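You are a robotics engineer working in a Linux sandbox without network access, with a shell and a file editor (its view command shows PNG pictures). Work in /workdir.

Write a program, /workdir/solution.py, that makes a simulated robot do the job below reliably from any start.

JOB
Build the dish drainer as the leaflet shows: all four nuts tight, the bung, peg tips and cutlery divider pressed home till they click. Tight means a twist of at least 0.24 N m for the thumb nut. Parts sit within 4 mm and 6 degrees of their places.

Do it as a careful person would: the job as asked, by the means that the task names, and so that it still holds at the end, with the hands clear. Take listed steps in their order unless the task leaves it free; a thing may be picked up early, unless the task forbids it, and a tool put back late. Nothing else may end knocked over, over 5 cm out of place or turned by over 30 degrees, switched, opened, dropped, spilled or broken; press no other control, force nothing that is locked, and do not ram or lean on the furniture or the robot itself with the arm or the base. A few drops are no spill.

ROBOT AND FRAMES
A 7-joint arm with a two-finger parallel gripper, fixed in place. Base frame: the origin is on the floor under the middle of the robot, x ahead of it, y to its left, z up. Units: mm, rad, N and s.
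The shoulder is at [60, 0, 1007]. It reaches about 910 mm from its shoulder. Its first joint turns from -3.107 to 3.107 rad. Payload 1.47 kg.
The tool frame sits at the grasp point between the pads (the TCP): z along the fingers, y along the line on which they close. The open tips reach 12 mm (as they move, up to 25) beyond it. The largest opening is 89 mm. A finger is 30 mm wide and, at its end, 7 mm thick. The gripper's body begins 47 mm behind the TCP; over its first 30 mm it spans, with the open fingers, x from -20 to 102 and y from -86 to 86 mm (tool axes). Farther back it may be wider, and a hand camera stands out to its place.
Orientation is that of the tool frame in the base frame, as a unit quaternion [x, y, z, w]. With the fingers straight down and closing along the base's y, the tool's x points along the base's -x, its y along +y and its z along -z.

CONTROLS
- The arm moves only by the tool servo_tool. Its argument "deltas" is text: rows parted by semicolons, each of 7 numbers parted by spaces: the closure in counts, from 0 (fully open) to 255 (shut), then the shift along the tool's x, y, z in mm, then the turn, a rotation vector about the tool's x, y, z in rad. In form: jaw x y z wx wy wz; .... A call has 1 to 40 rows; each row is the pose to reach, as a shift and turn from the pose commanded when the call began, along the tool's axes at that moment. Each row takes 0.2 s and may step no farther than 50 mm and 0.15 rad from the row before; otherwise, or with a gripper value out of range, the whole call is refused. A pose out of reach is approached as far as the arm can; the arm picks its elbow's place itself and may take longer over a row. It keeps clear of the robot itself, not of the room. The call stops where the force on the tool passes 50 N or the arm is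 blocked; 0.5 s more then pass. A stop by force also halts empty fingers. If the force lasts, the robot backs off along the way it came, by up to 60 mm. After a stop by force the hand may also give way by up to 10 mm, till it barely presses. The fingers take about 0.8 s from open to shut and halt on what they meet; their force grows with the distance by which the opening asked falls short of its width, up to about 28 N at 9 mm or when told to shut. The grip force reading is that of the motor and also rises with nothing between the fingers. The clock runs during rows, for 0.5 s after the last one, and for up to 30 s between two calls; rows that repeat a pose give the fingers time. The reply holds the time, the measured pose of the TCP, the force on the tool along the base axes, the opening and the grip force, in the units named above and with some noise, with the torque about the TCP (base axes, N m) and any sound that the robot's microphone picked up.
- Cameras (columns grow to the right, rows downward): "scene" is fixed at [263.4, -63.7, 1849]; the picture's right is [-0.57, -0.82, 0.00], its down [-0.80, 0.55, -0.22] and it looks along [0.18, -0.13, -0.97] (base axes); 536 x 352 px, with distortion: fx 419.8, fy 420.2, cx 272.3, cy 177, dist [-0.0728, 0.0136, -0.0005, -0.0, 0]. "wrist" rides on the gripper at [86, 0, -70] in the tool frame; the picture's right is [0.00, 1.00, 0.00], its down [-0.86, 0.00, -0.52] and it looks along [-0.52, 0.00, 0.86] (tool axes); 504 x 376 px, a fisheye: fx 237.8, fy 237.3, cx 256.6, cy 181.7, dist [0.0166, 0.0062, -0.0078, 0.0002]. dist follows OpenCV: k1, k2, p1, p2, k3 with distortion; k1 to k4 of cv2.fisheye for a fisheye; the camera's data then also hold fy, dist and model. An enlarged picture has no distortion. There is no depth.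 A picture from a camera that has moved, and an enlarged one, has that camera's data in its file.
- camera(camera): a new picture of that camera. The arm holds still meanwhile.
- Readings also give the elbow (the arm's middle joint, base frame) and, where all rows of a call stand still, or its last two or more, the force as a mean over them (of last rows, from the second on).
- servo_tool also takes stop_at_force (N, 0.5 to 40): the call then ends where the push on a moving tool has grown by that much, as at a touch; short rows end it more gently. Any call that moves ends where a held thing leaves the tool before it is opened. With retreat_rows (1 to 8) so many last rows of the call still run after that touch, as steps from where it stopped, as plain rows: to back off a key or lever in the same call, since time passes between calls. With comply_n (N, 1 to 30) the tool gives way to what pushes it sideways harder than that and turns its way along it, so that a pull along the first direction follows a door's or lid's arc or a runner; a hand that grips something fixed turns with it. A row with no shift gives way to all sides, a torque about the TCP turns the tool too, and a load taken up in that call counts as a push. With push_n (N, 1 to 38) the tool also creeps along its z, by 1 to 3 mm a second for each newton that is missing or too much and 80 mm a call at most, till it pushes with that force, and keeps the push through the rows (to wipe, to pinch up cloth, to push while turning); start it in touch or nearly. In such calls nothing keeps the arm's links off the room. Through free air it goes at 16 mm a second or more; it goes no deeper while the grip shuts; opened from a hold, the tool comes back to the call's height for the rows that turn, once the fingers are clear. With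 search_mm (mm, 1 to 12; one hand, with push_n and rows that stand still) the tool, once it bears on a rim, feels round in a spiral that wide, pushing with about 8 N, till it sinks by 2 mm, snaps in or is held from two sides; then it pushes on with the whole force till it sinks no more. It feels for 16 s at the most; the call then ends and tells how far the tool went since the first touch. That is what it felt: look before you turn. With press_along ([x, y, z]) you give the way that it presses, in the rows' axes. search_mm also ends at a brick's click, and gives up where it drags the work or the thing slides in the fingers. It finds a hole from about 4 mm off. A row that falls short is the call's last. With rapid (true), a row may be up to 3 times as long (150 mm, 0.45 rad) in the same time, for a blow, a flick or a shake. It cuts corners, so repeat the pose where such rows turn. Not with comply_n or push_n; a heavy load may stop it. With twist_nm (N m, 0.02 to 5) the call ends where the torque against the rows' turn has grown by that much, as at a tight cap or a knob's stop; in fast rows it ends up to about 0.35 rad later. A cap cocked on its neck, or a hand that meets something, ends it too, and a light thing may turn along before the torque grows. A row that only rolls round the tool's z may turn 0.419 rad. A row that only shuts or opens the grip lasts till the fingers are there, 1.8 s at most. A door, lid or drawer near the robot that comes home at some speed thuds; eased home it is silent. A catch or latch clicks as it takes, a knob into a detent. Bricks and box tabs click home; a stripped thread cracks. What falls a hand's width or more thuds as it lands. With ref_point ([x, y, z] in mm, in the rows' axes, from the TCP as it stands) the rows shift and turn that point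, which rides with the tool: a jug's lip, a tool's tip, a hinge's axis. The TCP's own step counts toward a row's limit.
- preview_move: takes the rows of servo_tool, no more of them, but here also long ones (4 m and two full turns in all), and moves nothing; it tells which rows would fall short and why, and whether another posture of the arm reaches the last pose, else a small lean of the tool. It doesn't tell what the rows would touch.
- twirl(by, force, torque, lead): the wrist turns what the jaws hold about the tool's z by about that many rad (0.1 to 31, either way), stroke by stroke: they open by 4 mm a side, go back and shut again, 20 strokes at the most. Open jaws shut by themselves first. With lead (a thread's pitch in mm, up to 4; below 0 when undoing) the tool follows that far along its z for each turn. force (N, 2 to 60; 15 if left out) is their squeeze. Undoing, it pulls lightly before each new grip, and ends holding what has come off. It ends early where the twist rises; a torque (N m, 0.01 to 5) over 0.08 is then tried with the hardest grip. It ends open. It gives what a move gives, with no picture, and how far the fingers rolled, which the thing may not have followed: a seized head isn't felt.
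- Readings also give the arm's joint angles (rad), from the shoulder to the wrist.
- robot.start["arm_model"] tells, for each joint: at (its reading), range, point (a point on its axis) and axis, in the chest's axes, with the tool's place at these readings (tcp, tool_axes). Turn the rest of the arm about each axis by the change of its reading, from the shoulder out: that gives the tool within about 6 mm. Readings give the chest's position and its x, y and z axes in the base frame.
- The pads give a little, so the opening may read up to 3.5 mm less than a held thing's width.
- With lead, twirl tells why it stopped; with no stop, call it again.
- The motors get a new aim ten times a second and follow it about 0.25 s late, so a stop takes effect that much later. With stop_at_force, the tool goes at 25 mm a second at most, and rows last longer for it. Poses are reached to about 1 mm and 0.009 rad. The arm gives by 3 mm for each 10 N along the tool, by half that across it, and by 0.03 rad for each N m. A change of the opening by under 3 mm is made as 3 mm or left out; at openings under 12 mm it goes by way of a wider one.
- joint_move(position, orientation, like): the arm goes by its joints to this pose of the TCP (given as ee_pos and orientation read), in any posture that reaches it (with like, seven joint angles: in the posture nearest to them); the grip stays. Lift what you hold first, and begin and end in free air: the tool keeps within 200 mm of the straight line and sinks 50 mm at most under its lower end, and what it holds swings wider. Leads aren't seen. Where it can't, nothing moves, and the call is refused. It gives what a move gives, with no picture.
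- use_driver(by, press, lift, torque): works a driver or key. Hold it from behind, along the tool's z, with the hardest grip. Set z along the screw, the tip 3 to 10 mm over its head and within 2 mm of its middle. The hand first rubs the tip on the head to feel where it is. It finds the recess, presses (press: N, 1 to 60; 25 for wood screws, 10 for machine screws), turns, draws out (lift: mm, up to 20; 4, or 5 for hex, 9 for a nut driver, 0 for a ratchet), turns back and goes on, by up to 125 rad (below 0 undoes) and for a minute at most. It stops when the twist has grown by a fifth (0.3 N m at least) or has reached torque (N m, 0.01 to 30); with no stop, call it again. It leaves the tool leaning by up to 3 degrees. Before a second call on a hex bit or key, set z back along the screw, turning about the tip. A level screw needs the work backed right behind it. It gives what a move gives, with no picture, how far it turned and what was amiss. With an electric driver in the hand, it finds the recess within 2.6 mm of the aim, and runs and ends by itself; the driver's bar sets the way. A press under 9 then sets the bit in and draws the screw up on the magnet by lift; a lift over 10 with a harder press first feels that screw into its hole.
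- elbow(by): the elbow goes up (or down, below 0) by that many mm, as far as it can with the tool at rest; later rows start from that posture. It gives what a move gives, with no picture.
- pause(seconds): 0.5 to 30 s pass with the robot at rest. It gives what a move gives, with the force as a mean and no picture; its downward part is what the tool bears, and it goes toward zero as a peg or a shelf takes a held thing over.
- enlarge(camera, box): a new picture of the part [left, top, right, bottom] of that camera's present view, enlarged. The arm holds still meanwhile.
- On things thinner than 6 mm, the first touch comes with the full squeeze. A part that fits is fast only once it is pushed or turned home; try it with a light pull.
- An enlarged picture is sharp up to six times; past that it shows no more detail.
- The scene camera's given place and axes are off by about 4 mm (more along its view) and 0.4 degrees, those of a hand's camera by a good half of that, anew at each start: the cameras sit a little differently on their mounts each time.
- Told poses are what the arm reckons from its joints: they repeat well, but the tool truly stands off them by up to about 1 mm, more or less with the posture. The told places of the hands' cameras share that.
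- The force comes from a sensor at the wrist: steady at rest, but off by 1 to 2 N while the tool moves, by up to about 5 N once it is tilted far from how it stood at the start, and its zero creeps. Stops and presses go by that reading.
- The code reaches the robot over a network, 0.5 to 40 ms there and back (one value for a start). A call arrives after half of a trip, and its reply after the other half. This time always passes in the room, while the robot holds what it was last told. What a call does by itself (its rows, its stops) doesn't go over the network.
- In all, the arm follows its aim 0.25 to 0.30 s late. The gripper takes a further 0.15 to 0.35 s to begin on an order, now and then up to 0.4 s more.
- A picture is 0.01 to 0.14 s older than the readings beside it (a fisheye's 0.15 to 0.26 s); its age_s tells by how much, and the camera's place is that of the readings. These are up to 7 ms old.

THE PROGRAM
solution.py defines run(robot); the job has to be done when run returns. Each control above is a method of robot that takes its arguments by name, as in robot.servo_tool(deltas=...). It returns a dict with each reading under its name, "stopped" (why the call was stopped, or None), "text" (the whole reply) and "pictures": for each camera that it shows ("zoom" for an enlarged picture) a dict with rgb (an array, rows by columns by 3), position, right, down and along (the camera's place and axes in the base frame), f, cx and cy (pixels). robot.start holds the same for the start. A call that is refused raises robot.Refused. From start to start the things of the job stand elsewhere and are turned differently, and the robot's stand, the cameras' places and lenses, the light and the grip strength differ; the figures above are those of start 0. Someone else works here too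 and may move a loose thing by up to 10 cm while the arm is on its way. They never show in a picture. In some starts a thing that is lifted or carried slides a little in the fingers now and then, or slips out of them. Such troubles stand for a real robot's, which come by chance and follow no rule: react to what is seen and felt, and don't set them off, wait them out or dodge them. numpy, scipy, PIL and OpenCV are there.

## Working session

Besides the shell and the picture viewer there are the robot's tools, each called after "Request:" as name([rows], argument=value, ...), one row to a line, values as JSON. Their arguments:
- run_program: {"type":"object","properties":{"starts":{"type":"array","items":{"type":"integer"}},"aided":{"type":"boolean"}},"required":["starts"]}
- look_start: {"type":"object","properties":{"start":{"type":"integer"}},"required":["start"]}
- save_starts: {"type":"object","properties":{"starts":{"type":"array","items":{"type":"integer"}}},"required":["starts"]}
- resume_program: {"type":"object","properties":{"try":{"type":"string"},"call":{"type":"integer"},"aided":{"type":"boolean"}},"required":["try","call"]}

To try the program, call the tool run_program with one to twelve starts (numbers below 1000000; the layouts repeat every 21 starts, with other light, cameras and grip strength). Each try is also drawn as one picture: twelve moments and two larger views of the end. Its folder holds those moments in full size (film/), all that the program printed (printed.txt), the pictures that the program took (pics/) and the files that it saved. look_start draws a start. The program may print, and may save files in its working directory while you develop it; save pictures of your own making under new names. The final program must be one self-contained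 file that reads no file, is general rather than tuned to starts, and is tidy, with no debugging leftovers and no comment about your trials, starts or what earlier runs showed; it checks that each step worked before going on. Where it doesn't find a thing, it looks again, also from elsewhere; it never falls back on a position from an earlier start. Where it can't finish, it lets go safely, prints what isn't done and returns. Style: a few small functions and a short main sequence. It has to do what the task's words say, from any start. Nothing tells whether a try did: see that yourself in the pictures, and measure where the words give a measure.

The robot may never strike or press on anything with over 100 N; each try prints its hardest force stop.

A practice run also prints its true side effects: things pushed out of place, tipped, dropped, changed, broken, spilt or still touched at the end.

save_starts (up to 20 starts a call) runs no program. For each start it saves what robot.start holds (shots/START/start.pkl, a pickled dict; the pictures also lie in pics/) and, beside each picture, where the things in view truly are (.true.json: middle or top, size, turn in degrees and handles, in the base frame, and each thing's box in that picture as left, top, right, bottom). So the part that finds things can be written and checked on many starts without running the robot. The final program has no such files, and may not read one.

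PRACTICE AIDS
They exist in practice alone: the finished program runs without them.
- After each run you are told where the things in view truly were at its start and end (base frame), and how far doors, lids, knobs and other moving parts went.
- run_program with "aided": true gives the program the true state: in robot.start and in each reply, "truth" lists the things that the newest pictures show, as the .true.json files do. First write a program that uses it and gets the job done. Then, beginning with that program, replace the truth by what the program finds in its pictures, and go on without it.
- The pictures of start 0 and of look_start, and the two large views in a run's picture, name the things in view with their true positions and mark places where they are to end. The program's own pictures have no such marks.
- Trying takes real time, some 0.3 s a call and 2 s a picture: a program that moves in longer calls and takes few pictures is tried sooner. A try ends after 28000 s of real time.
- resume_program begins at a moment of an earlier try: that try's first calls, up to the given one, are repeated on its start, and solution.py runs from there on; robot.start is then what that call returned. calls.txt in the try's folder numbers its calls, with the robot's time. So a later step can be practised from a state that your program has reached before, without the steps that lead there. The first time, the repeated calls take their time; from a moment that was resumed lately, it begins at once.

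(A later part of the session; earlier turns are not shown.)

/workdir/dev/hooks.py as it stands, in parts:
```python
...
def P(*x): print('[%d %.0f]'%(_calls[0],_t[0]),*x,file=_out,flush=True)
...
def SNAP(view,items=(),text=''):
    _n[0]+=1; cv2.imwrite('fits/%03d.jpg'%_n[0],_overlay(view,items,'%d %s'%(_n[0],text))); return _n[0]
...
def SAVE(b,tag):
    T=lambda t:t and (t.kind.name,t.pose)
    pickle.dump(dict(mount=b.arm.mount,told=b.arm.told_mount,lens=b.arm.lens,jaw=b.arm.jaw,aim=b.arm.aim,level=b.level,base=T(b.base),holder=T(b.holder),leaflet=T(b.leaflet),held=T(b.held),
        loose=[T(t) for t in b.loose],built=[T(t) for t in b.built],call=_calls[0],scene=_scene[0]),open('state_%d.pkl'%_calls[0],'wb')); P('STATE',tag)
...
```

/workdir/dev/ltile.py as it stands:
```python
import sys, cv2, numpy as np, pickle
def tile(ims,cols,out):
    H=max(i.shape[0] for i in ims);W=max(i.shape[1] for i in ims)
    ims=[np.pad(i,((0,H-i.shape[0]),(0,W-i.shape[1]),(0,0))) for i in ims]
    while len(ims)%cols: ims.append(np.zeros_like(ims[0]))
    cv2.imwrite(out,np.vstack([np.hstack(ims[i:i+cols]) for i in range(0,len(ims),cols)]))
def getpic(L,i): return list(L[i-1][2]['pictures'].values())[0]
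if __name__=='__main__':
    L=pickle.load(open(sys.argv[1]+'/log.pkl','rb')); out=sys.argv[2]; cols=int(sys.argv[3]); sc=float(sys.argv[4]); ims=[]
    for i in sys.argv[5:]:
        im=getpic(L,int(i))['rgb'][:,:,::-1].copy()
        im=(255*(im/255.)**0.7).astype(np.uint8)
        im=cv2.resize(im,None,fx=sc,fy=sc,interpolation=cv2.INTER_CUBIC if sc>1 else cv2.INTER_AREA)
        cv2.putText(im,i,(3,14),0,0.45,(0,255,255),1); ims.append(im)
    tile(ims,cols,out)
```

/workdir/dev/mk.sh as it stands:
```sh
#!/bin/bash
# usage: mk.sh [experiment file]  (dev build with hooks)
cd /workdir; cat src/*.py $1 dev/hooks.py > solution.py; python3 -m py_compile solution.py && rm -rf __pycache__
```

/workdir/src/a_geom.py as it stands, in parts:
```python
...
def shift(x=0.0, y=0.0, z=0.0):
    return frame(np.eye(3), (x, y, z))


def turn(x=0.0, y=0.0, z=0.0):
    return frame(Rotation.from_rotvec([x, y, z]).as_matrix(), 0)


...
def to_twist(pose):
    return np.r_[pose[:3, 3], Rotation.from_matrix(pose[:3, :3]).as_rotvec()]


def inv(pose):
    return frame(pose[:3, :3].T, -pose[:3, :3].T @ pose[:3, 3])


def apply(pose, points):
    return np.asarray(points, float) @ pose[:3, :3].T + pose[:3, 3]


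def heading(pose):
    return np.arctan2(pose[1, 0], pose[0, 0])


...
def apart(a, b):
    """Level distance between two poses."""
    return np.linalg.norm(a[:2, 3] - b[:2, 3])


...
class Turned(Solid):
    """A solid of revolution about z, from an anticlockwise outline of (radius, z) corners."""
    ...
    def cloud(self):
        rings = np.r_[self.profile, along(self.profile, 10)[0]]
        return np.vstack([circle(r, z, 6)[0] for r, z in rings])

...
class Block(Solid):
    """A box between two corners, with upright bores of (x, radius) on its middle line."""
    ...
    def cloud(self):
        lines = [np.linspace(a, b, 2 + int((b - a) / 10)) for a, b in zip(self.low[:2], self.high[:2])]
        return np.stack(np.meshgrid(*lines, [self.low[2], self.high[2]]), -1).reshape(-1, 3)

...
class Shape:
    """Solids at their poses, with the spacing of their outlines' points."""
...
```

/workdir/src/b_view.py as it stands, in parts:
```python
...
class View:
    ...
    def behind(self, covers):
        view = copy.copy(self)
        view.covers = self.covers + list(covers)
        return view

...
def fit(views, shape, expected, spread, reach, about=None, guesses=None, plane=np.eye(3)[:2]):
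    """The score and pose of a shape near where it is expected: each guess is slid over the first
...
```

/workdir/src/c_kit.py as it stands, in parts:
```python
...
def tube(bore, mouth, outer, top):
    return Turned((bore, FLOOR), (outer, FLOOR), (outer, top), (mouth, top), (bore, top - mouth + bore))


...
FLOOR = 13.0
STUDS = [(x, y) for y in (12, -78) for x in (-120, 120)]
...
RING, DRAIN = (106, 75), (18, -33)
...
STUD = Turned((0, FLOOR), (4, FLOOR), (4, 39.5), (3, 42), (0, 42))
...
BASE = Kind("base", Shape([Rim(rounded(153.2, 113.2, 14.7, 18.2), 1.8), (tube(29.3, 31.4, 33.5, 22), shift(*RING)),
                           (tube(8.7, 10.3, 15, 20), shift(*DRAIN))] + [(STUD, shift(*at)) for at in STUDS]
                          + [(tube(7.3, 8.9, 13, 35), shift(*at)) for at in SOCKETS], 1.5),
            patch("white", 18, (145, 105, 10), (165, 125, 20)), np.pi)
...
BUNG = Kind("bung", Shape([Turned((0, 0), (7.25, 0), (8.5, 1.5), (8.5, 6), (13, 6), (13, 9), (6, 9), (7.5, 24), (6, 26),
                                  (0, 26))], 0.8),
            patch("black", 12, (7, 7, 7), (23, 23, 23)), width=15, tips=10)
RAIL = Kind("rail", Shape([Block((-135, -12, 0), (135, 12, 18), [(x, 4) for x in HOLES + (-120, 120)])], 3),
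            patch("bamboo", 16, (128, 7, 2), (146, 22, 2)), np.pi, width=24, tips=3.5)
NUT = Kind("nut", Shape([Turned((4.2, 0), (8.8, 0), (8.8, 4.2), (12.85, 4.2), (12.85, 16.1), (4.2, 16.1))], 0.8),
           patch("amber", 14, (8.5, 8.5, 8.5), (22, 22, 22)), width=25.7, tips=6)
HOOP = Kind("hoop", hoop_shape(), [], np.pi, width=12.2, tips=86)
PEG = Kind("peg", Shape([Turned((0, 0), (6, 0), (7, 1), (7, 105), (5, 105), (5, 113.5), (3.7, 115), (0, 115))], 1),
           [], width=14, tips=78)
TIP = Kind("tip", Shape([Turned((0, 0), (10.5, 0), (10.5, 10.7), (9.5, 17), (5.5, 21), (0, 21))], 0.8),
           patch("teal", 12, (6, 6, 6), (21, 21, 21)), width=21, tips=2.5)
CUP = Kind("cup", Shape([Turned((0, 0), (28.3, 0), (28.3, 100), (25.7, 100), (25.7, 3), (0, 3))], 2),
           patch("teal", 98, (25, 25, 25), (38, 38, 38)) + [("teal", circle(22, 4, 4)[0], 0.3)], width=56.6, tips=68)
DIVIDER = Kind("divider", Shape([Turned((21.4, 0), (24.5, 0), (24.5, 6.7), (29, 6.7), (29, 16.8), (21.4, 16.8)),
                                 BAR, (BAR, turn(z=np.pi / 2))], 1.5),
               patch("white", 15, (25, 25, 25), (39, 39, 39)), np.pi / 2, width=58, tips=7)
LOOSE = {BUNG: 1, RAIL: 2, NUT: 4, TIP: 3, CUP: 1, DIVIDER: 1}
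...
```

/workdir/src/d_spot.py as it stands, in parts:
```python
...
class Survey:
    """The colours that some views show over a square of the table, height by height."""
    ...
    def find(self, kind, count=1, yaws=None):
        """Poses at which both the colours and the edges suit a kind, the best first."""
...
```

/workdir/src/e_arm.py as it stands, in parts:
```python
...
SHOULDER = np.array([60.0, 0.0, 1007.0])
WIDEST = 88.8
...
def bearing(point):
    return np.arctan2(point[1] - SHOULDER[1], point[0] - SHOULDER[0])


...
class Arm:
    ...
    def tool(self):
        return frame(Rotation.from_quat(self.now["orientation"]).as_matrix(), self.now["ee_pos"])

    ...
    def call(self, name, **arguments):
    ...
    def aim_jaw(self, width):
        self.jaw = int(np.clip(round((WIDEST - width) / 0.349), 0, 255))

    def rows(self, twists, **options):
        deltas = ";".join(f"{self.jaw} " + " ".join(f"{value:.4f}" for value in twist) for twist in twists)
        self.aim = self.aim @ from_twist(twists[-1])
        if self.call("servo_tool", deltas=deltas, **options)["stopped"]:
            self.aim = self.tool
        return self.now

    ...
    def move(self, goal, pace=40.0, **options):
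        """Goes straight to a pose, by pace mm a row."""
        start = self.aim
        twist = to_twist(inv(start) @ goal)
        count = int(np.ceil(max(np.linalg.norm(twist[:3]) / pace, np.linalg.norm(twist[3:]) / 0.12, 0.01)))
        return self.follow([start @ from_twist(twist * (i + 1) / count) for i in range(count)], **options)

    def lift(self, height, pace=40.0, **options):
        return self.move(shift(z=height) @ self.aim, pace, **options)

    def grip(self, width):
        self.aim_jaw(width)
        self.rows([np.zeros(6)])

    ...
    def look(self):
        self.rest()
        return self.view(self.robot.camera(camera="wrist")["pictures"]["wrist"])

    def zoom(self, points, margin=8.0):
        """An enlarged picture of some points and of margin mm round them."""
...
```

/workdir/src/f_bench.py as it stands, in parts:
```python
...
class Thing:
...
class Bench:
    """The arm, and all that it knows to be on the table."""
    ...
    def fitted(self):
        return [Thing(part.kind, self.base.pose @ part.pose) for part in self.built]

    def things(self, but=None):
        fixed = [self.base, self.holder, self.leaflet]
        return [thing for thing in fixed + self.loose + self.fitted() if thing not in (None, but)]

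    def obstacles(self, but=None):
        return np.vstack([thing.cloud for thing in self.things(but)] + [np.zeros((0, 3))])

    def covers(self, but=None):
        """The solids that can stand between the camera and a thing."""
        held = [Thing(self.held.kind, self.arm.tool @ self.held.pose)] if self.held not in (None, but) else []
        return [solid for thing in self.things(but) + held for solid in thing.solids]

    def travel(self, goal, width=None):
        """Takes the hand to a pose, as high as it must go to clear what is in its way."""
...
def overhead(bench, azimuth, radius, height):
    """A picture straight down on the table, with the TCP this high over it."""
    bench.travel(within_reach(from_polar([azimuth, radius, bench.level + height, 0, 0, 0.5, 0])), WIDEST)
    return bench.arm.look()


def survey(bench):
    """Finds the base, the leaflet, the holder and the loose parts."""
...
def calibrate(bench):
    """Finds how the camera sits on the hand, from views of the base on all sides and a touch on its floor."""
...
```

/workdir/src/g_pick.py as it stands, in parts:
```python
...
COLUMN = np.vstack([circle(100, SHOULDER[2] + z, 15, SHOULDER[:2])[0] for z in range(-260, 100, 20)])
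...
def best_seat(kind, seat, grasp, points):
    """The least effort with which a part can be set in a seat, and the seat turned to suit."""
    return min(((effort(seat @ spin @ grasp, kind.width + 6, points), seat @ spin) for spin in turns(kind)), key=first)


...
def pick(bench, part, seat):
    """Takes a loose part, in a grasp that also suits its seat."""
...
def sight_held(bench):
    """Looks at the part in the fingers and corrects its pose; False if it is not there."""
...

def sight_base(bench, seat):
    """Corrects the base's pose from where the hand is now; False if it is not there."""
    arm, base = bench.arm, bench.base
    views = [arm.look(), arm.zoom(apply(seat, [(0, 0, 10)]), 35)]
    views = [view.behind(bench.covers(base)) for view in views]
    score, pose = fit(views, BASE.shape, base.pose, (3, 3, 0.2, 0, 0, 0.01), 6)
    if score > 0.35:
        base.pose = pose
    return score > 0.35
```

```bash
cd /workdir && cat dev/base.py dev/tile.py dev/t1.py; ls runs runs/011_start1; sed -n 1,200p runs/011_start1/out.txt | cut -c1-220
```

```text
import pickle,sys,glob,json,time
for _f in sorted(glob.glob('/workdir/src/*.py')): exec(compile(open(_f).read(),_f,'exec'))
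sys.path.insert(0,'/workdir/dev')
from ltile import tile,getpic
np.set_printoptions(precision=2,suppress=True,linewidth=170)
def overlay(view,items,sc=1,gam=0.7,text=''):
    im=(255*(view.rgb[:,:,::-1]/255.)**gam).astype(np.uint8)
    im=cv2.resize(im,None,fx=sc,fy=sc,interpolation=cv2.INTER_CUBIC)
    for k,(sh,po) in enumerate(items):
        p,w,_=seen_outline(view,sh,po)
        for u in (view.project(apply(po,p))+.5)*sc-.5:
            cv2.circle(im,(int(u[0]*16),int(u[1]*16)),8,[(0,0,255),(0,255,255),(255,0,255),(0,255,0)][k%4],-1,cv2.LINE_AA,4)
    cv2.putText(im,text,(3,14),0,0.45,(0,255,255),1)
    return im
def loadfit(path,dc=0):
    vs,name,expected,pose,last=pickle.load(open(path,'rb')); tool=frame(Rotation.from_quat(last['orientation']).as_matrix(),last['ee_pos']); out=[]
    for d in vs:
        v=View(dict(rgb=d['rgb'],f=1,cx=0,cy=0),d['pose'],[(b,tool) for b in hand_blocks(last['grip_width'])]); v.focal,v.centre,v.lens=d['focal'],d['centre']+(dc if d['lens'] is not None else 0),d['lens']; out.append(v)
    return out,globals().get(name),expected,pose,tool
def residuals(v,shape,pose,span=3):
    o=[]
    for k,so in enumerate(shape.solids):
        sub=Shape([so],shape.step); p,w,_=seen_outline(v.behind(shape.placed(pose)),sub,pose)
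        if len(p)<10: continue
        q=refine([v.behind(shape.placed(pose))],sub,pose,pose,np.array([3,3,0,0,0,0]),pose) ; o.append((k,len(p),(inv(pose)@q)[:2,3].round(1).tolist()))
    return o
import sys, cv2, numpy as np
out=sys.argv[1]; cols=int(sys.argv[2]); sc=float(sys.argv[3])
ims=[]
for f in sys.argv[4:]:
    im=cv2.imread(f)
    im=cv2.resize(im,None,fx=sc,fy=sc,interpolation=cv2.INTER_CUBIC if sc>1 else cv2.INTER_AREA)
    cv2.putText(im,f.split('/')[-1][:-4],(3,14),0,0.45,(0,255,255),1)
    ims.append(im)
H=max(i.shape[0] for i in ims);W=max(i.shape[1] for i in ims)
ims=[np.pad(i,((0,H-i.shape[0]),(0,W-i.shape[1]),(0,0))) for i in ims]
while len(ims)%cols: ims.append(np.zeros_like(ims[0]))
cv2.imwrite(out,np.vstack([np.hstack(ims[i:i+cols]) for i in range(0,len(ims),cols)]))
exec(open('dev/base.py').read())
def covers(tool,w):
    tip=np.interp(w,[0,26,61,89],[24.8,25,21,12])
    B=[Block((-16,s*(w/2-.5),-35),(16,s*(w/2+15),tip+1)) for s in (1,-1)]+[Block((-22,s*(w/2),-90),(22,s*(w/2+45),tip-42)) for s in (1,-1)]+[Block((-40,-90,-200),(42,90,-52))]
    return [(b,tool) for b in B]
ims=[]
for st in map(int,sys.argv[1:]):
    s=pickle.load(open(f'shots/{st}/start.pkl','rb')); p=s['pictures']['wrist']
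    tool=frame(Rotation.from_quat(s['orientation']).as_matrix(),s['ee_pos'])
    v=View(p,told_pose(p),covers(tool,88.8)); t=time.time()
    S=Survey([v],(400,0,740),800); items=[]; o=''
    for k,n in [(BASE,1),(LEAFLET,1),(HOLDER,1)]+list(LOOSE.items()):
        t1=time.time(); f=S.find(k,n); items+=[(k.shape,q) for q in f]; o+=f" {k.name}:{len(f)}({time.time()-t1:.1f})"
    print(st,o)
    ims.append(overlay(v,items,text=str(st)))
    pal=np.array([(200,120,60),(20,20,20),(0,160,255),(255,255,255),(120,200,230),(30,60,120),(120,160,0),(128,0,128)],np.uint8)
    ims.append(pal[S.tones[0]])
tile(ims,4,'dev/t.png')
runs:
002_start1
003_start7
005_start7
006_start11
007_start11
008_start11
009_start1
010_start1
011_start1

runs/011_start1:
calls.txt
film
film.png
fits
out.txt
pics
printed.txt
solution.py
state_101.pkl
state_110.pkl
state_28.pkl
state_47.pkl
state_55.pkl
state_74.pkl
state_83.pkl
[1 7]    servo 34 0 58.7 -710 -49.4 0.557 0.273 -2.19  > 358.5 -375.5 1117.2 F -0.3 0.0 0.6 w 88.8 j3/7 -0.421 0.19
[2 8]    pause {'seconds': 0.5} > 358.6 -375.3 1117.2 F -0.2 0.2 0.7 w 88.8 j3/7 -0.422 0.19
[4 11]    servo 9 0 -98.7 -309 -54 0.336 -0.0001 -0.613  > 530.0 -95.2 1117.6 F -0.4 -0.3 -0.3 w 88.8 j3/7 -0.14 0.066
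[5 12]    pause {'seconds': 0.5} > 529.9 -95.7 1117.6 F -0.2 -0.4 -0.2 w 88.8 j3/7 -0.14 0.066
[7 14]    servo 9 0 -99.2 -309 -54.3 0.337 0.001 -0.615  > 481.3 230.1 1117.4 F -0.5 -0.7 -0.9 w 88.8 j3/7 0.147 -0.065
[8 16]    pause {'seconds': 0.5} > 481.5 229.8 1117.4 F -0.5 -0.6 -0.9 w 88.8 j3/7 0.145 -0.065
[10 18]    servo 9 0 -99.5 -309 -53.9 0.335 -0.0014 -0.615  > 233.2 447.4 1117.2 F -0.3 -0.7 -1.2 w 88.8 j3/7 0.424 -0.188
[11 19]    pause {'seconds': 0.5} > 233.6 447.3 1117.4 F -0.4 -0.8 -1.2 w 88.8 j3/7 0.424 -0.188
[13 32]    servo 17 254 -162 265 203 0.473 -0.337 -1.85  > 464.6 309.7 861.6 F -0.3 0.1 0.0 w 0.0 j3/7 0.087 -2.426
[14 33]    pause {'seconds': 0.5} > 464.8 308.9 861.7 F -0.3 0.0 0.1 w 0.0 j3/7 0.087 -2.426
[15 33]    fit calibrate BASE [1] 0.73 at [423.82 306.05 742.48] d [-6.07 -4.59  5.48] [-0.14 -0.1  -0.23] 0.1s
[16 37]    servo 14 254 36 -34.9 -0.068 -0.0005 -0.0005 1.6  > 426.9 275.9 862.2 F 0.0 0.1 0.0 w 0.0 j3/7 -0.024 -0.855
[17 38]    pause {'seconds': 0.5} > 427.0 275.9 862.0 F 0.1 -0.1 0.0 w 0.0 j3/7 -0.024 -0.857
[18 38]    fit calibrate BASE [2] 0.73 at [427.61 310.14 740.29] d [-2.29 -0.5   3.29] [ 0.38 -0.14 -0.25] 0.1s
[19 41]    servo 14 254 36 -34.8 -0.0616 0.0014 0.0006 1.6  > 395.1 314.8 862.1 F 0.1 0.0 0.0 w 0.0 j3/7 -0.042 0.848
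[20 42]    pause {'seconds': 0.5} > 395.2 314.7 862.1 F 0.0 -0.2 -0.1 w 0.0 j3/7 -0.042 0.846
[21 42]    fit calibrate BASE [3] 0.78 at [431.23 307.51 741.39] d [ 1.33 -3.14  4.39] [ 1.13  0.27 -0.23] 0.1s
[22 46]    servo 14 254 36 -34.8 -0.0153 0.001 0.0009 1.6  > 434.5 345.2 862.0 F -0.2 -0.1 0.1 w 0.0 j3/7 -0.269 2.374
[23 47]    pause {'seconds': 0.5} > 434.4 345.2 862.0 F -0.2 -0.1 0.2 w 0.0 j3/7 -0.269 2.372
[24 47]    fit calibrate BASE [4] 0.64 at [430.39 305.26 738.82] d [ 0.49 -5.38  1.82] [0.03 0.14 0.35] 0.1s
[25 48]    servo 3 254 10.7 44 68.3 -0.0012 -0.0029 -0.0023  > 389.3 340.6 793.6 F -0.2 -0.2 0.0 w 0.0 j3/7 -0.23 2.41
[26 51]    servo 16 254 0.0994 -0.0403 24 0 0 -0 {'stop_at_force': 4} > 389.6 340.6 778.2 F 0.0 0.0 0.5 w 0.0 j3/7 -0.222 2.398 stopped in row 13: the force on the tool changed by as much as was asked; the commanded pose
[27 52]    pause {'seconds': 0.5} > 389.7 340.6 778.2 F 0.1 0.1 0.1 w 0.0 j3/7 -0.222 2.398
[28 53]    servo 2 254 -0.248 0.101 -60 0 0 0  > 389.6 340.1 837.7 F 0.0 0.2 -0.3 w 0.0 j3/7 -0.246 2.442
[28 53] STATE calibrated
[29 56]    servo 1 254 -0.0104 0.0042 -2.5 0 -0 0  > 389.6 340.2 840.1 F 0.0 0.1 0.0 w 0.0 j3/7 -0.246 2.443
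[30 60]    servo 18 166 267 -77.7 37.8 -0.003 0.0044 -1.96  > 431.8 65.5 801.1 F -0.2 0.1 0.0 w 30.8 j3/7 -0.435 -0.091
[31 61]    pause {'seconds': 0.5} > 431.8 65.5 801.1 F 0.0 0.2 0.0 w 30.8 j3/7 -0.435 -0.091
[32 61]    fit sight BUNG [5] 0.82 at [432.28  61.75 740.7 ] d [-0.41 -3.93 -0.  ] [-0. -0. -0.] 0.1s
[33 62]    servo 1 166 -1.14 3.71 4.82 0.0007 -0.0005 -0.0004  > 432.0 61.8 796.6 F -0.1 0.2 0.1 w 30.8 j3/7 -0.438 -0.11
[34 63]    servo 5 166 -0 0 21 -0 0 -0 {'stop_at_force': 8} > 432.0 61.6 775.4 F 0.1 0.2 0.3 w 30.8 j3/7 -0.421 -0.159
[35 64]    pause {'seconds': 0.5} > 432.1 61.6 775.6 F 0.1 0.4 0.2 w 30.8 j3/7 -0.421 -0.157
[36 64]    fit sight BUNG [6] 0.62 at [432.36  61.7  740.7 ] d [ 0.08 -0.06  0.  ] [-0. -0.  0.] 0.1s
[37 66]    servo 1 254 0 0 0 0 0 0  > 432.1 61.7 775.6 F 0.0 0.3 0.3 w 13.7 j3/7 -0.421 -0.157
[38 67]    servo 3 254 0.0155 0.0202 -30 0 0 0  > 431.8 61.6 805.3 F 0.1 0.3 -0.1 w 13.7 j3/7 -0.435 -0.091
[39 68]    pause {'seconds': 0.5} > 432.0 61.7 805.4 F 0.0 0.2 0.0 w 13.7 j3/7 -0.435 -0.091
[40 68]    fit sight_held BUNG [7] 0.71 at [432.94  61.01 771.65] d [ 0.68 -0.71  1.15] [ 0.72 -0.13  0.  ] 0.1s
[41 69]    servo 2 254 0.0572 0.0745 -65.1 0 0 -0  > 431.8 60.9 870.7 F 0.0 0.3 -0.1 w 13.7 j3/7 -0.48 -0.002
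[42 72]    servo 9 254 35.3 -210 63.1 -0.013 -0.0016 -0.404  > 412.3 273.4 807.9 F 0.1 0.2 -0.1 w 14.4 j3/7 -0.194 -0.031
[43 73]    pause {'seconds': 0.5} > 412.3 273.1 807.9 F 0.1 0.3 0.0 w 14.4 j3/7 -0.194 -0.031
[44 73]    fit sight_held BUNG [8] 0.72 at [413.66 273.68 774.93] d [0.2  1.   0.78] [ 2.18  0.7  -0.01] 0.1s
[46 73]    fit sight_base BASE [9, 10] 0.61 at [429.08 306.11 740.82] d [ 0.89 -1.24  0.12] [ 0.   -0.   -0.29] 0.2s
[47 74]    servo 1 254 -0.922 0.463 10.8 -0.0422 0.0007 0.0035  > 411.5 273.1 796.7 F 0.0 0.2 0.2 w 14.4 j3/7 -0.204 0.035
[47 74] hover part in seat frame [0.1  0.94 8.96] [ 0.19 -0.15 -0.12]
[47 74] STATE bung hover
[48 76]    servo 8 254 0.0213 -0.644 12 0 -0 -0 {'stop_at_force': 4} > 411.7 271.9 790.8 F 0.0 0.2 0.6 w 14.4 j3/7 -0.201 0.03 stopped in row 6: the force on the tool changed by as much as was asked; the commanded pose n
[48 76] touch part in seat frame [-0.18 -0.24  3.06] [ 0.19 -0.14 -0.01]
[49 79]    servo 13 254 0.316 -1.19 18 -0.0025 -0.0032 -0.0003 {'stop_at_force': 39} > 411.8 272.7 789.0 F 0.0 0.0 0.7 w 14.4 j3/7 -0.197 0.04 heard: snap stopped in row 13: the force on the tool changed by as much as wa
[49 79] pressed part in seat frame [0.28 0.39 1.27] [ 0.06 -0.25 -0.11]
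[50 80]    pause {'seconds': 0.5} > 411.8 272.7 789.0 F -0.5 -0.5 0.0 w 14.4 j3/7 -0.197 0.038
[51 80]    fit sight_held BUNG [11] 0.69 at [413.52 271.45 756.58] d [-0.47 -0.44  0.5 ] [-0.35  0.44 -0.03] 0.1s
[51 80] pressed part in seat frame [-0.59  0.05  1.76] [-0.48  0.66 -0.05]
[52 81]    servo 1 189 0 0 0 0 0 0  > 412.0 273.0 789.4 F 0.3 0.5 1.0 w 23.2 j3/7 -0.197 0.04
[53 83]    servo 4 189 0.0044 2.44 -44.9 0 0 0  > 412.6 272.5 834.0 F 0.2 0.4 0.2 w 23.2 j3/7 -0.201 0.052
[54 84]    pause {'seconds': 0.5} > 412.5 272.5 833.8 F 0.1 0.2 0.1 w 23.2 j3/7 -0.201 0.052
[55 84]    fit drop BUNG [13] 0.87 at [413.46 271.89 756.84] d [-0.62  0.25  2.02] [ 0.26 -0.04  0.  ] 0.1s
[55 84] STATE bung done
[56 85]    servo 1 189 -0.012 0.367 -6.75 -0 -0 0  > 412.0 273.1 840.6 F 0.0 0.3 0.3 w 23.2 j3/7 -0.199 0.058
[57 87]    servo 9 146 78.2 -247 33.5 0.0543 0.0032 -0.0542  > 323.3 514.5 792.8 F 0.2 0.2 0.2 w 37.9 j3/7 -0.026 0.367
[58 88]    pause {'seconds': 0.5} > 323.1 514.1 792.7 F 0.1 0.4 0.1 w 37.9 j3/7 -0.026 0.367
[59 88]    fit sight RAIL [14] 0.93 at [325.08 507.64 740.7 ] d [ 1.48 -6.69 -0.  ] [-0.    0.   -0.36] 0.1s
[60 89]    servo 1 146 -3.1 6.07 4.71 -0.0001 0.0019 0.0068  > 325.2 507.2 788.6 F -0.1 0.3 0.0 w 37.9 j3/7 -0.028 0.365
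[61 91]    servo 4 146 0 0 19.5 0 0 0 {'stop_at_force': 8} > 325.5 507.4 768.2 F 0.2 0.3 0.2 w 37.9 j3/7 -0.024 0.365
[62 92]    pause {'seconds': 0.5} > 325.6 507.4 768.4 F 0.2 0.3 0.2 w 37.9 j3/7 -0.024 0.365
[63 92]    fit sight RAIL [15] 0.89 at [325.   507.42 740.7 ] d [-0.08 -0.21  0.  ] [0.   0.   0.03] 0.1s
[64 93]    servo 1 254 0 0 0 0 0 0  > 325.6 507.4 768.4 F 0.2 0.4 0.1 w 24.0 j3/7 -0.024 0.365
[65 95]    servo 4 254 -0.0569 -0.0018 -30 0 0 0  > 324.8 506.9 798.5 F 0.0 0.4 -0.8 w 24.0 j3/7 -0.023 0.368
[66 96]    pause {'seconds': 0.5} > 324.8 506.9 798.3 F 0.2 0.2 -0.7 w 24.0 j3/7 -0.023 0.368
[67 96]    fit sight_held RAIL [16] 0.91 at [325.82 506.84 771.99] d [1.36 0.22 1.39] [0.92 0.01 0.1 ] 0.0s
[68 97]    servo 2 254 -0.232 -0.0074 -71.9 -0 0 0  > 324.8 507.2 871.0 F 0.1 0.3 -0.7 w 24.0 j3/7 -0.017 0.374
[69 100]    servo 15 254 -38.5 220 47.7 -0.0047 -0.0149 1.62  > 438.9 314.7 823.1 F 0.2 0.2 -0.7 w 24.0 j3/7 -0.379 1.473
[70 102]    pause {'seconds': 0.5} > 439.0 314.8 822.8 F 0.0 0.3 -0.7 w 24.0 j3/7 -0.377 1.473
[71 102]    fit sight_held RAIL [17] 0.86 at [438.46 313.66 796.64] d [-0.14  0.11  0.13] [ 0.05  0.17 -0.01] 0.0s
[73 102]    fit sight_base BASE [18, 19] 0.69 at [427.72 306.46 741.01] d [-1.35  0.35  0.19] [ 0.   -0.    0.08] 0.2s
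[74 103]    servo 1 254 -0.968 0.648 9.87 -0.0013 0.003 0  > 437.2 314.6 813.0 F 0.2 0.3 -0.6 w 24.0 j3/7 -0.374 1.478
[74 103] hover part in seat frame [ 0.19 -0.72 32.84] [-0.02 -0.27  0.21]
[74 103] STATE rail hover
[76 106]    servo 25 254 0.115 -0.597 36 -0 -0 0 {'stop_at_force': 8} > 438.0 315.3 802.7 F -0.6 0.4 1.3 w 24.0 j3/7 -0.367 1.473 stopped in row 11: the force on the tool changed by as much as was asked; the commanded po
[76 106] touch part in seat frame [ 0.3   0.36 22.54] [ 0.02 -0.63  0.26]
[77 106]    pause {'seconds': 0.5} > 437.0 314.5 801.9 F 0.9 -0.4 -0.9 w 24.0 j3/7 -0.363 1.468
[78 106]    fit sight_held RAIL [21] 0.87 at [436.74 312.89 775.8 ] d [ 0.17 -0.35  0.06] [ 0.05 -3.29  0.06] 0.1s
[78 106] touch part in seat frame [ 0.49 -0.93 21.79] [ 0.24 -3.47  0.16]
[80 108]    servo 1 163 0 0 0 0 0 0  > 436.9 315.7 802.2 F 0.0 0.3 0.0 w 32.4 j3/7 -0.363 1.47
[81 109]    servo 4 163 0.246 0.691 -45 0 0 0  > 437.2 315.4 847.6 F 0.1 0.3 0.1 w 32.4 j3/7 -0.384 1.51
[82 110]    pause {'seconds': 0.5} > 437.3 315.3 847.3 F 0.2 0.3 0.1 w 32.4 j3/7 -0.382 1.51
[83 110]    fit drop RAIL [24] 0.85 at [437.07 313.66 754.55] d [-0.11 -0.18  0.54] [1.91 0.49 0.01] 0.0s
[83 110] STATE rail done
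[84 114]    servo 15 146 -305 -25 52.2 0.0146 0.0084 -1.54  > 269.0 570.7 795.2 F 0.1 0.2 0.4 w 37.6 j3/7 0.009 0.583
[85 115]    pause {'seconds': 0.5} > 268.8 570.8 794.9 F 0.0 0.3 0.1 w 37.6 j3/7 0.009 0.583
[86 115]    fit sight RAIL [25] 0.44 at [263.18 580.53 740.7 ] d [-5.23 10.63  0.  ] [ 0.   -0.    0.07] 0.1s
[87 116]    servo 1 146 1.87 -11.5 5.38 -0.0023 0.0011 -0.0029  > 263.7 581.4 789.8 F 0.2 0.3 0.3 w 37.6 j3/7 0.007 0.599
[88 118]    servo 4 146 0 -0 19.5 -0 -0 0 {'stop_at_force': 8} > 263.8 581.2 770.3 F 0.1 0.2 0.1 w 37.6 j3/7 0.01 0.599
[89 118]    pause {'seconds': 0.5} > 263.8 581.2 770.6 F 0.1 0.2 0.0 w 37.6 j3/7 0.01 0.599
[90 118]    fit sight RAIL [26] 0.40 at [263.73 580.27 740.7 ] d [ 0.55 -0.25 -0.  ] [ 0.   -0.   -0.08] 0.1s
[91 120]    servo 1 254 0 0 0 0 0 0  > 263.8 581.2 770.5 F 0.0 0.2 0.1 w 24.0 j3/7 0.009 0.599
[92 121]    servo 3 254 0.0455 -0.0229 -30 0 0 0  > 263.4 581.1 800.6 F 0.0 0.5 -0.8 w 24.0 j3/7 0.014 0.599
[93 122]    pause {'seconds': 0.5} > 263.7 581.1 800.5 F 0.1 0.4 -0.7 w 24.0 j3/7 0.012 0.599
[94 122]    fit sight_held RAIL [27] 0.31 at [265.25 581.46 771.55] d [2.13 0.7  0.85] [ 0.57 -0.81  0.11] 0.1s
[95 123]    servo 2 254 0.082 -0.0605 -40.8 0 -0 0  > 263.5 580.6 841.5 F 0.1 0.2 -0.8 w 24.0 j3/7 0.017 0.6
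[96 127]    servo 14 254 -110 319 13.2 0.0065 -0.0008 -1.6  > 365.4 258.9 827.1 F 0.1 0.2 -0.8 w 24.0 j3/7 0.093 -1.534
[97 128]    pause {'seconds': 0.5} > 365.4 259.0 827.1 F 0.0 0.4 -0.7 w 24.0 j3/7 0.093 -1.534
[98 128]    fit sight_held RAIL [28] 0.36 at [364.67 261.15 797.81] d [-1.03  2.71  0.51] [ 0.67 -0.55  0.09] 0.0s
[100 128]    fit sight_base BASE [29, 30] 0.72 at [427.61 307.88 741.19] d [-0.11  1.42  0.18] [ 0.  -0.   0.1] 0.2s
[101 129]    servo 1 254 -1.59 -0.255 10.4 -0.0122 -0.0095 -0.0015  > 365.4 257.5 816.4 F 0.1 0.2 -0.7 w 24.0 j3/7 0.093 -1.525
[101 129] hover part in seat frame [ 0.71  1.03 32.91] [ 0.26 -0.26 -0.35]
[101 129] STATE rail hover
[103 134]    servo 25 254 0.167 -0.326 36 -0 0 0 {'stop_at_force': 8} > 366.0 257.6 793.0 F 0.1 -0.1 1.3 w 24.0 j3/7 0.094 -1.529 stopped in row 20: the force on the tool changed by as much as was asked; the commanded po
[103 134] touch part in seat frame [0.48 0.41 9.52] [ 0.06 -0.36  0.16]
[104 134]    pause {'seconds': 0.5} > 366.2 257.8 793.0 F 0.1 0.3 0.0 w 24.0 j3/7 0.094 -1.529
[105 134]    fit sight_held RAIL [32] 0.11 at [365.27 260.28 764.14] d [-0.52  0.17  0.43] [-0.17  1.3   1.87] 0.0s
[105 134] touch part in seat frame [0.51 0.12 9.52] [ 0.06 -0.36  0.16]
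[107 136]    servo 1 163 0 0 0 0 0 0  > 366.2 257.8 793.0 F 0.1 0.4 0.2 w 31.6 j3/7 0.094 -1.529
[108 138]    servo 4 163 0.076 0.363 -45 0 0 0  > 365.9 257.5 838.2 F 0.2 0.4 0.0 w 31.6 j3/7 0.101 -1.545
[109 139]    pause {'seconds': 0.5} > 366.0 257.5 837.8 F 0.2 0.3 0.0 w 31.6 j3/7 0.101 -1.545
[110 139]    fit drop RAIL [35] 0.27 at [366.33 259.89 758.8 ] d [0.12 0.11 4.61] [ 1.52 -1.24 -0.52] 0.0s
[110 139] STATE rail done
[110 139] end
```

View /workdir/start0/pics/000_scene.png

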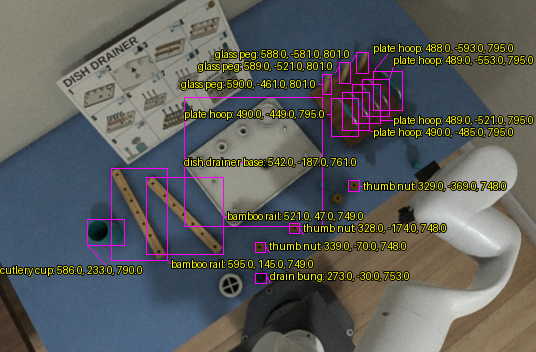

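```bash
cd /workdir && python3 - <<'E'
import re
s=open('src/e_arm.py').read()
s=s.replace("self.jaw = int(np.clip(round((WIDEST - width) / 0.349), 0, 255))","self.jaw = int(np.clip(round((WIDEST - width) / 0.349), 0, 255)) if width else 255")
open('src/e_arm.py','w').write(s)
s=open('src/g_pick.py').read()
i=s.index('def sight_base')
s=s[:i]+'''def sight_base(bench):
    """Corrects the base's pose from where the hand is now; False if it is not there."""
    base = bench.base
    view = bench.arm.look().behind(bench.covers(base))
    score, pose = fit([view], BASE.shape, base.pose, (5, 5, 2, 0.004, 0.004, 0.02), 8)
    if score > 0.4:
        base.pose = shift(*pose[:2, 3], bench.level) @ turn(z=heading(pose))
    return score > 0.4


'''
open('src/g_pick.py','w').write(s)
E
cat > dev/x_common.py <<'E'
def TRUTH(b,name):
    P('truth',[(t.get('centre'),t.get('yaw'),t.get('tilt')) for t in b.arm.now.get('truth',[]) if name in t['name']])
ENTRY={BUNG:4,RAIL:29,NUT:11,HOOP:18,PEG:22,TIP:10,CUP:9,DIVIDER:6.7}
def _host(kind,seat):
    down=shift(z=-seat[2,3])
    if kind is BUNG: return Shape([(tube(8.7,10.3,15,20),down)],0.8)
    if kind is RAIL: return Shape([(STUD,down@shift(x)) for x in(-120,120)],0.8)
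    if kind is NUT: return Shape([(STUD,down)],0.5)
    if kind is HOOP: return Shape([(Block((-30,-12,13),(30,12,31),[(0,4)]),down@shift(x)@turn(z=np.pi/2)) for x in(-45,45)],2)
    if kind is PEG: return Shape([(tube(7.3,8.9,13,35),down)],0.8)
    if kind is TIP: return Shape([(Turned((0,85),(7,85),(7,105),(5,105),(5,113.5),(3.7,115),(0,115)),down@shift(z=13))],0.5)
    if kind is CUP: return Shape([(tube(29.3,31.4,33.5,22),down)],1.5)
    if kind is DIVIDER: return Shape([(Turned((25.7,60),(28.3,60),(28.3,100),(25.7,100)),down@shift(z=13))],1.5)
def sight_seat(b,local):
    arm,kind=b.arm,b.held.kind
    sight_base(b); pose=b.base.pose@local; host=_host(kind,local)
    if kind is RAIL: return pose
    v=arm.zoom(apply(pose,host.cloud),6).behind(Thing(kind,arm.tool@b.held.pose).solids)
    score,found=fit([v],host,pose,(3,3,0,0,0,0.01*(kind is HOOP)),5 if kind is TIP else 2.5)
    return found if score>0.35 else pose
def hover(b,seat):
    arm,kind=b.arm,b.held.kind
    pts=np.r_[b.obstacles(),COLUMN]
    local=inv(b.base.pose)@best_seat(kind,b.base.pose@seat,inv(b.held.pose),pts)[1]
    b.travel(shift(z=ENTRY[kind]+18)@b.base.pose@local@inv(b.held.pose)); sight_held(b); pose=sight_seat(b,local)
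    goal=lambda z,x=0,y=0:pose@shift(x,y,z)@inv(b.held.pose)
    arm.move(goal(ENTRY[kind]+4)); state(b,pose,'hover')
    return local,pose,goal
def state(b,pose,tag):
    e=to_twist(inv(pose)@b.arm.tool@b.held.pose); P(tag,'part in seat frame',e[:3],np.degrees(e[3:])); return e[2]
def drop(b,local):
    arm=b.arm; k=b.held.kind; arm.grip(k.width+7); arm.lift(k.shape.cloud[:,2].max()-k.tips+25,15); b.built.append(Thing(k,local)); b.held=None
    p=b.fitted()[-1]; v=arm.look() if k is RAIL else arm.zoom(p.cloud); SNAP(v)
    fit([v],k.shape,p.pose,(.3,.3,5,.03,.03,.02),3)
def nearest(b,kind): return min((t for t in b.loose if t.kind is kind),key=lambda t:apart(t.pose,b.base.pose))
def rescan(b,part):
    p=part.pose[:3,3]; v=overhead(b,bearing(p),min(apart(part.pose,shift(*SHOULDER))-110,560),260)
    S=Survey([v.behind([s for t in b.things() if t not in b.loose for s in t.solids])],p,200); f=S.find(part.kind,4); P('rescan',part.kind.name,[q[:3,3] for q in f]); SNAP(v,[(part.kind.shape,q) for q in f])
    if f: part.pose=min(f,key=lambda q:apart(q,part.pose))
def simple(b,kind,seat,press=0,scan=True):
    arm=b.arm; part=nearest(b,kind)
    if scan and kind in LOOSE: rescan(b,part)
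    pick(b,part,b.base.pose@seat); sight_held(b)
    local,pose,goal=hover(b,seat); SAVE(b,kind.name+' hover')
    arm.move(goal(-3),1.5,stop_at_force=6); z=state(b,pose,'touch')
    if z>ENTRY[kind]/2 and kind in(RAIL,HOOP,PEG,CUP):
        arm.rows([np.zeros(6)]*3,push_n=10,search_mm=4); z=state(b,pose,'searched')
    if press:
        arm.move(goal(-15),1.5,stop_at_force=press); state(b,pose,'pressed')
    return local,pose,goal
E
cat > dev/e7.py <<'E'
def run(robot):
    b=Bench(robot); arm=b.arm
    survey(b); calibrate(b); SAVE(b,'calibrated'); P([(t.kind.name,t.pose[:3,3].round()) for t in b.loose])
    local,pose,goal=simple(b,BUNG,shift(*DRAIN,16),39); drop(b,local); SAVE(b,'bung done')
    for y in (12,-78):
        local,pose,goal=simple(b,RAIL,shift(0,y,FLOOR)); drop(b,local); SAVE(b,'rail done')
    local,pose,goal=simple(b,NUT,shift(*STUDS[0],31)); SAVE(b,'nut on')
    for k in range(3):
        arm.call('twirl',by=6.3,force=15,torque=0.3,lead=1.5); state(b,pose,'twirled'); P(arm.now['text']); TRUTH(b,'nut'); SNAP(arm.zoom(apply(pose,NUT.shape.cloud))); TRUTH(b,'nut')
E
dev/mk.sh "dev/x_common.py dev/e7.py"
```

```text
(no output)
```

Request:
run_program(starts=[1], aided=true)

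```text
start 1: the program ran to its end; ended at 252 s after 136 calls; force stops 0; side effects: none; picture: runs/012_start1/film.png
truly, at the start (base frame, mm): dish drainer base middle [427.0, 306.0, 761.0], turned -52.0 degrees; bamboo rail middle [324.0, 508.0, 749.0], turned 40.0 degrees; bamboo rail middle [270.0, 563.0, 749.0], turned 36.0 degrees; plate hoop middle [600.0, 112.0, 795.0], turned -50.0 degrees; plate hoop middle [623.0, 85.0, 795.0], turned -50.0 degrees; plate hoop middle [647.0, 58.0, 795.0], turned -50.0 degrees; plate hoop middle [667.0, 34.0, 795.0], turned -50.0 degrees; plate hoop middle [693.0, 3.0, 795.0], turned -50.0 degrees; glass peg middle [683.0, 170.0, 801.0], turned -50.0 degrees; glass peg middle [721.0, 124.0, 801.0], turned -50.0 degrees; glass peg middle [760.0, 78.0, 801.0], turned -50.0 degrees; cutlery cup middle [256.0, 672.0, 790.0], turned 19.0 degrees; drain bung middle [432.0, 63.0, 753.0], turned 75.0 degrees; thumb nut middle [169.0, 429.0, 748.0], turned -139.0 degrees; thumb nut middle [78.0, 457.0, 748.0], turned 83.0 degrees; thumb nut middle [516.0, -22.0, 748.0], turned 11.0 degrees
truly, at the end (base frame, mm): dish drainer base middle [427.0, 306.0, 761.0], turned -52.0 degrees; bamboo rail middle [437.0, 314.0, 762.0], turned -52.0 degrees; bamboo rail middle [365.0, 259.0, 762.0], turned 128.0 degrees; plate hoop middle [600.0, 112.0, 795.0], turned -50.0 degrees; plate hoop middle [623.0, 85.0, 795.0], turned -50.0 degrees; plate hoop middle [647.0, 58.0, 795.0], turned -50.0 degrees; plate hoop middle [667.0, 34.0, 795.0], turned -50.0 degrees; plate hoop middle [693.0, 3.0, 795.0], turned -50.0 degrees; glass peg middle [683.0, 170.0, 801.0], turned -50.0 degrees; glass peg middle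 [721.0, 124.0, 801.0], turned -50.0 degrees; glass peg middle [760.0, 78.0, 801.0], turned -50.0 degrees; cutlery cup middle [256.0, 672.0, 790.0], turned 19.0 degrees; drain bung middle [412.0, 271.0, 767.0], turned 98.0 degrees; thumb nut middle [363.0, 408.0, 779.0], turned -163.0 degrees; thumb nut middle [78.0, 457.0, 748.0], turned 83.0 degrees; thumb nut middle [516.0, -22.0, 748.0], turned 11.0 degrees
```

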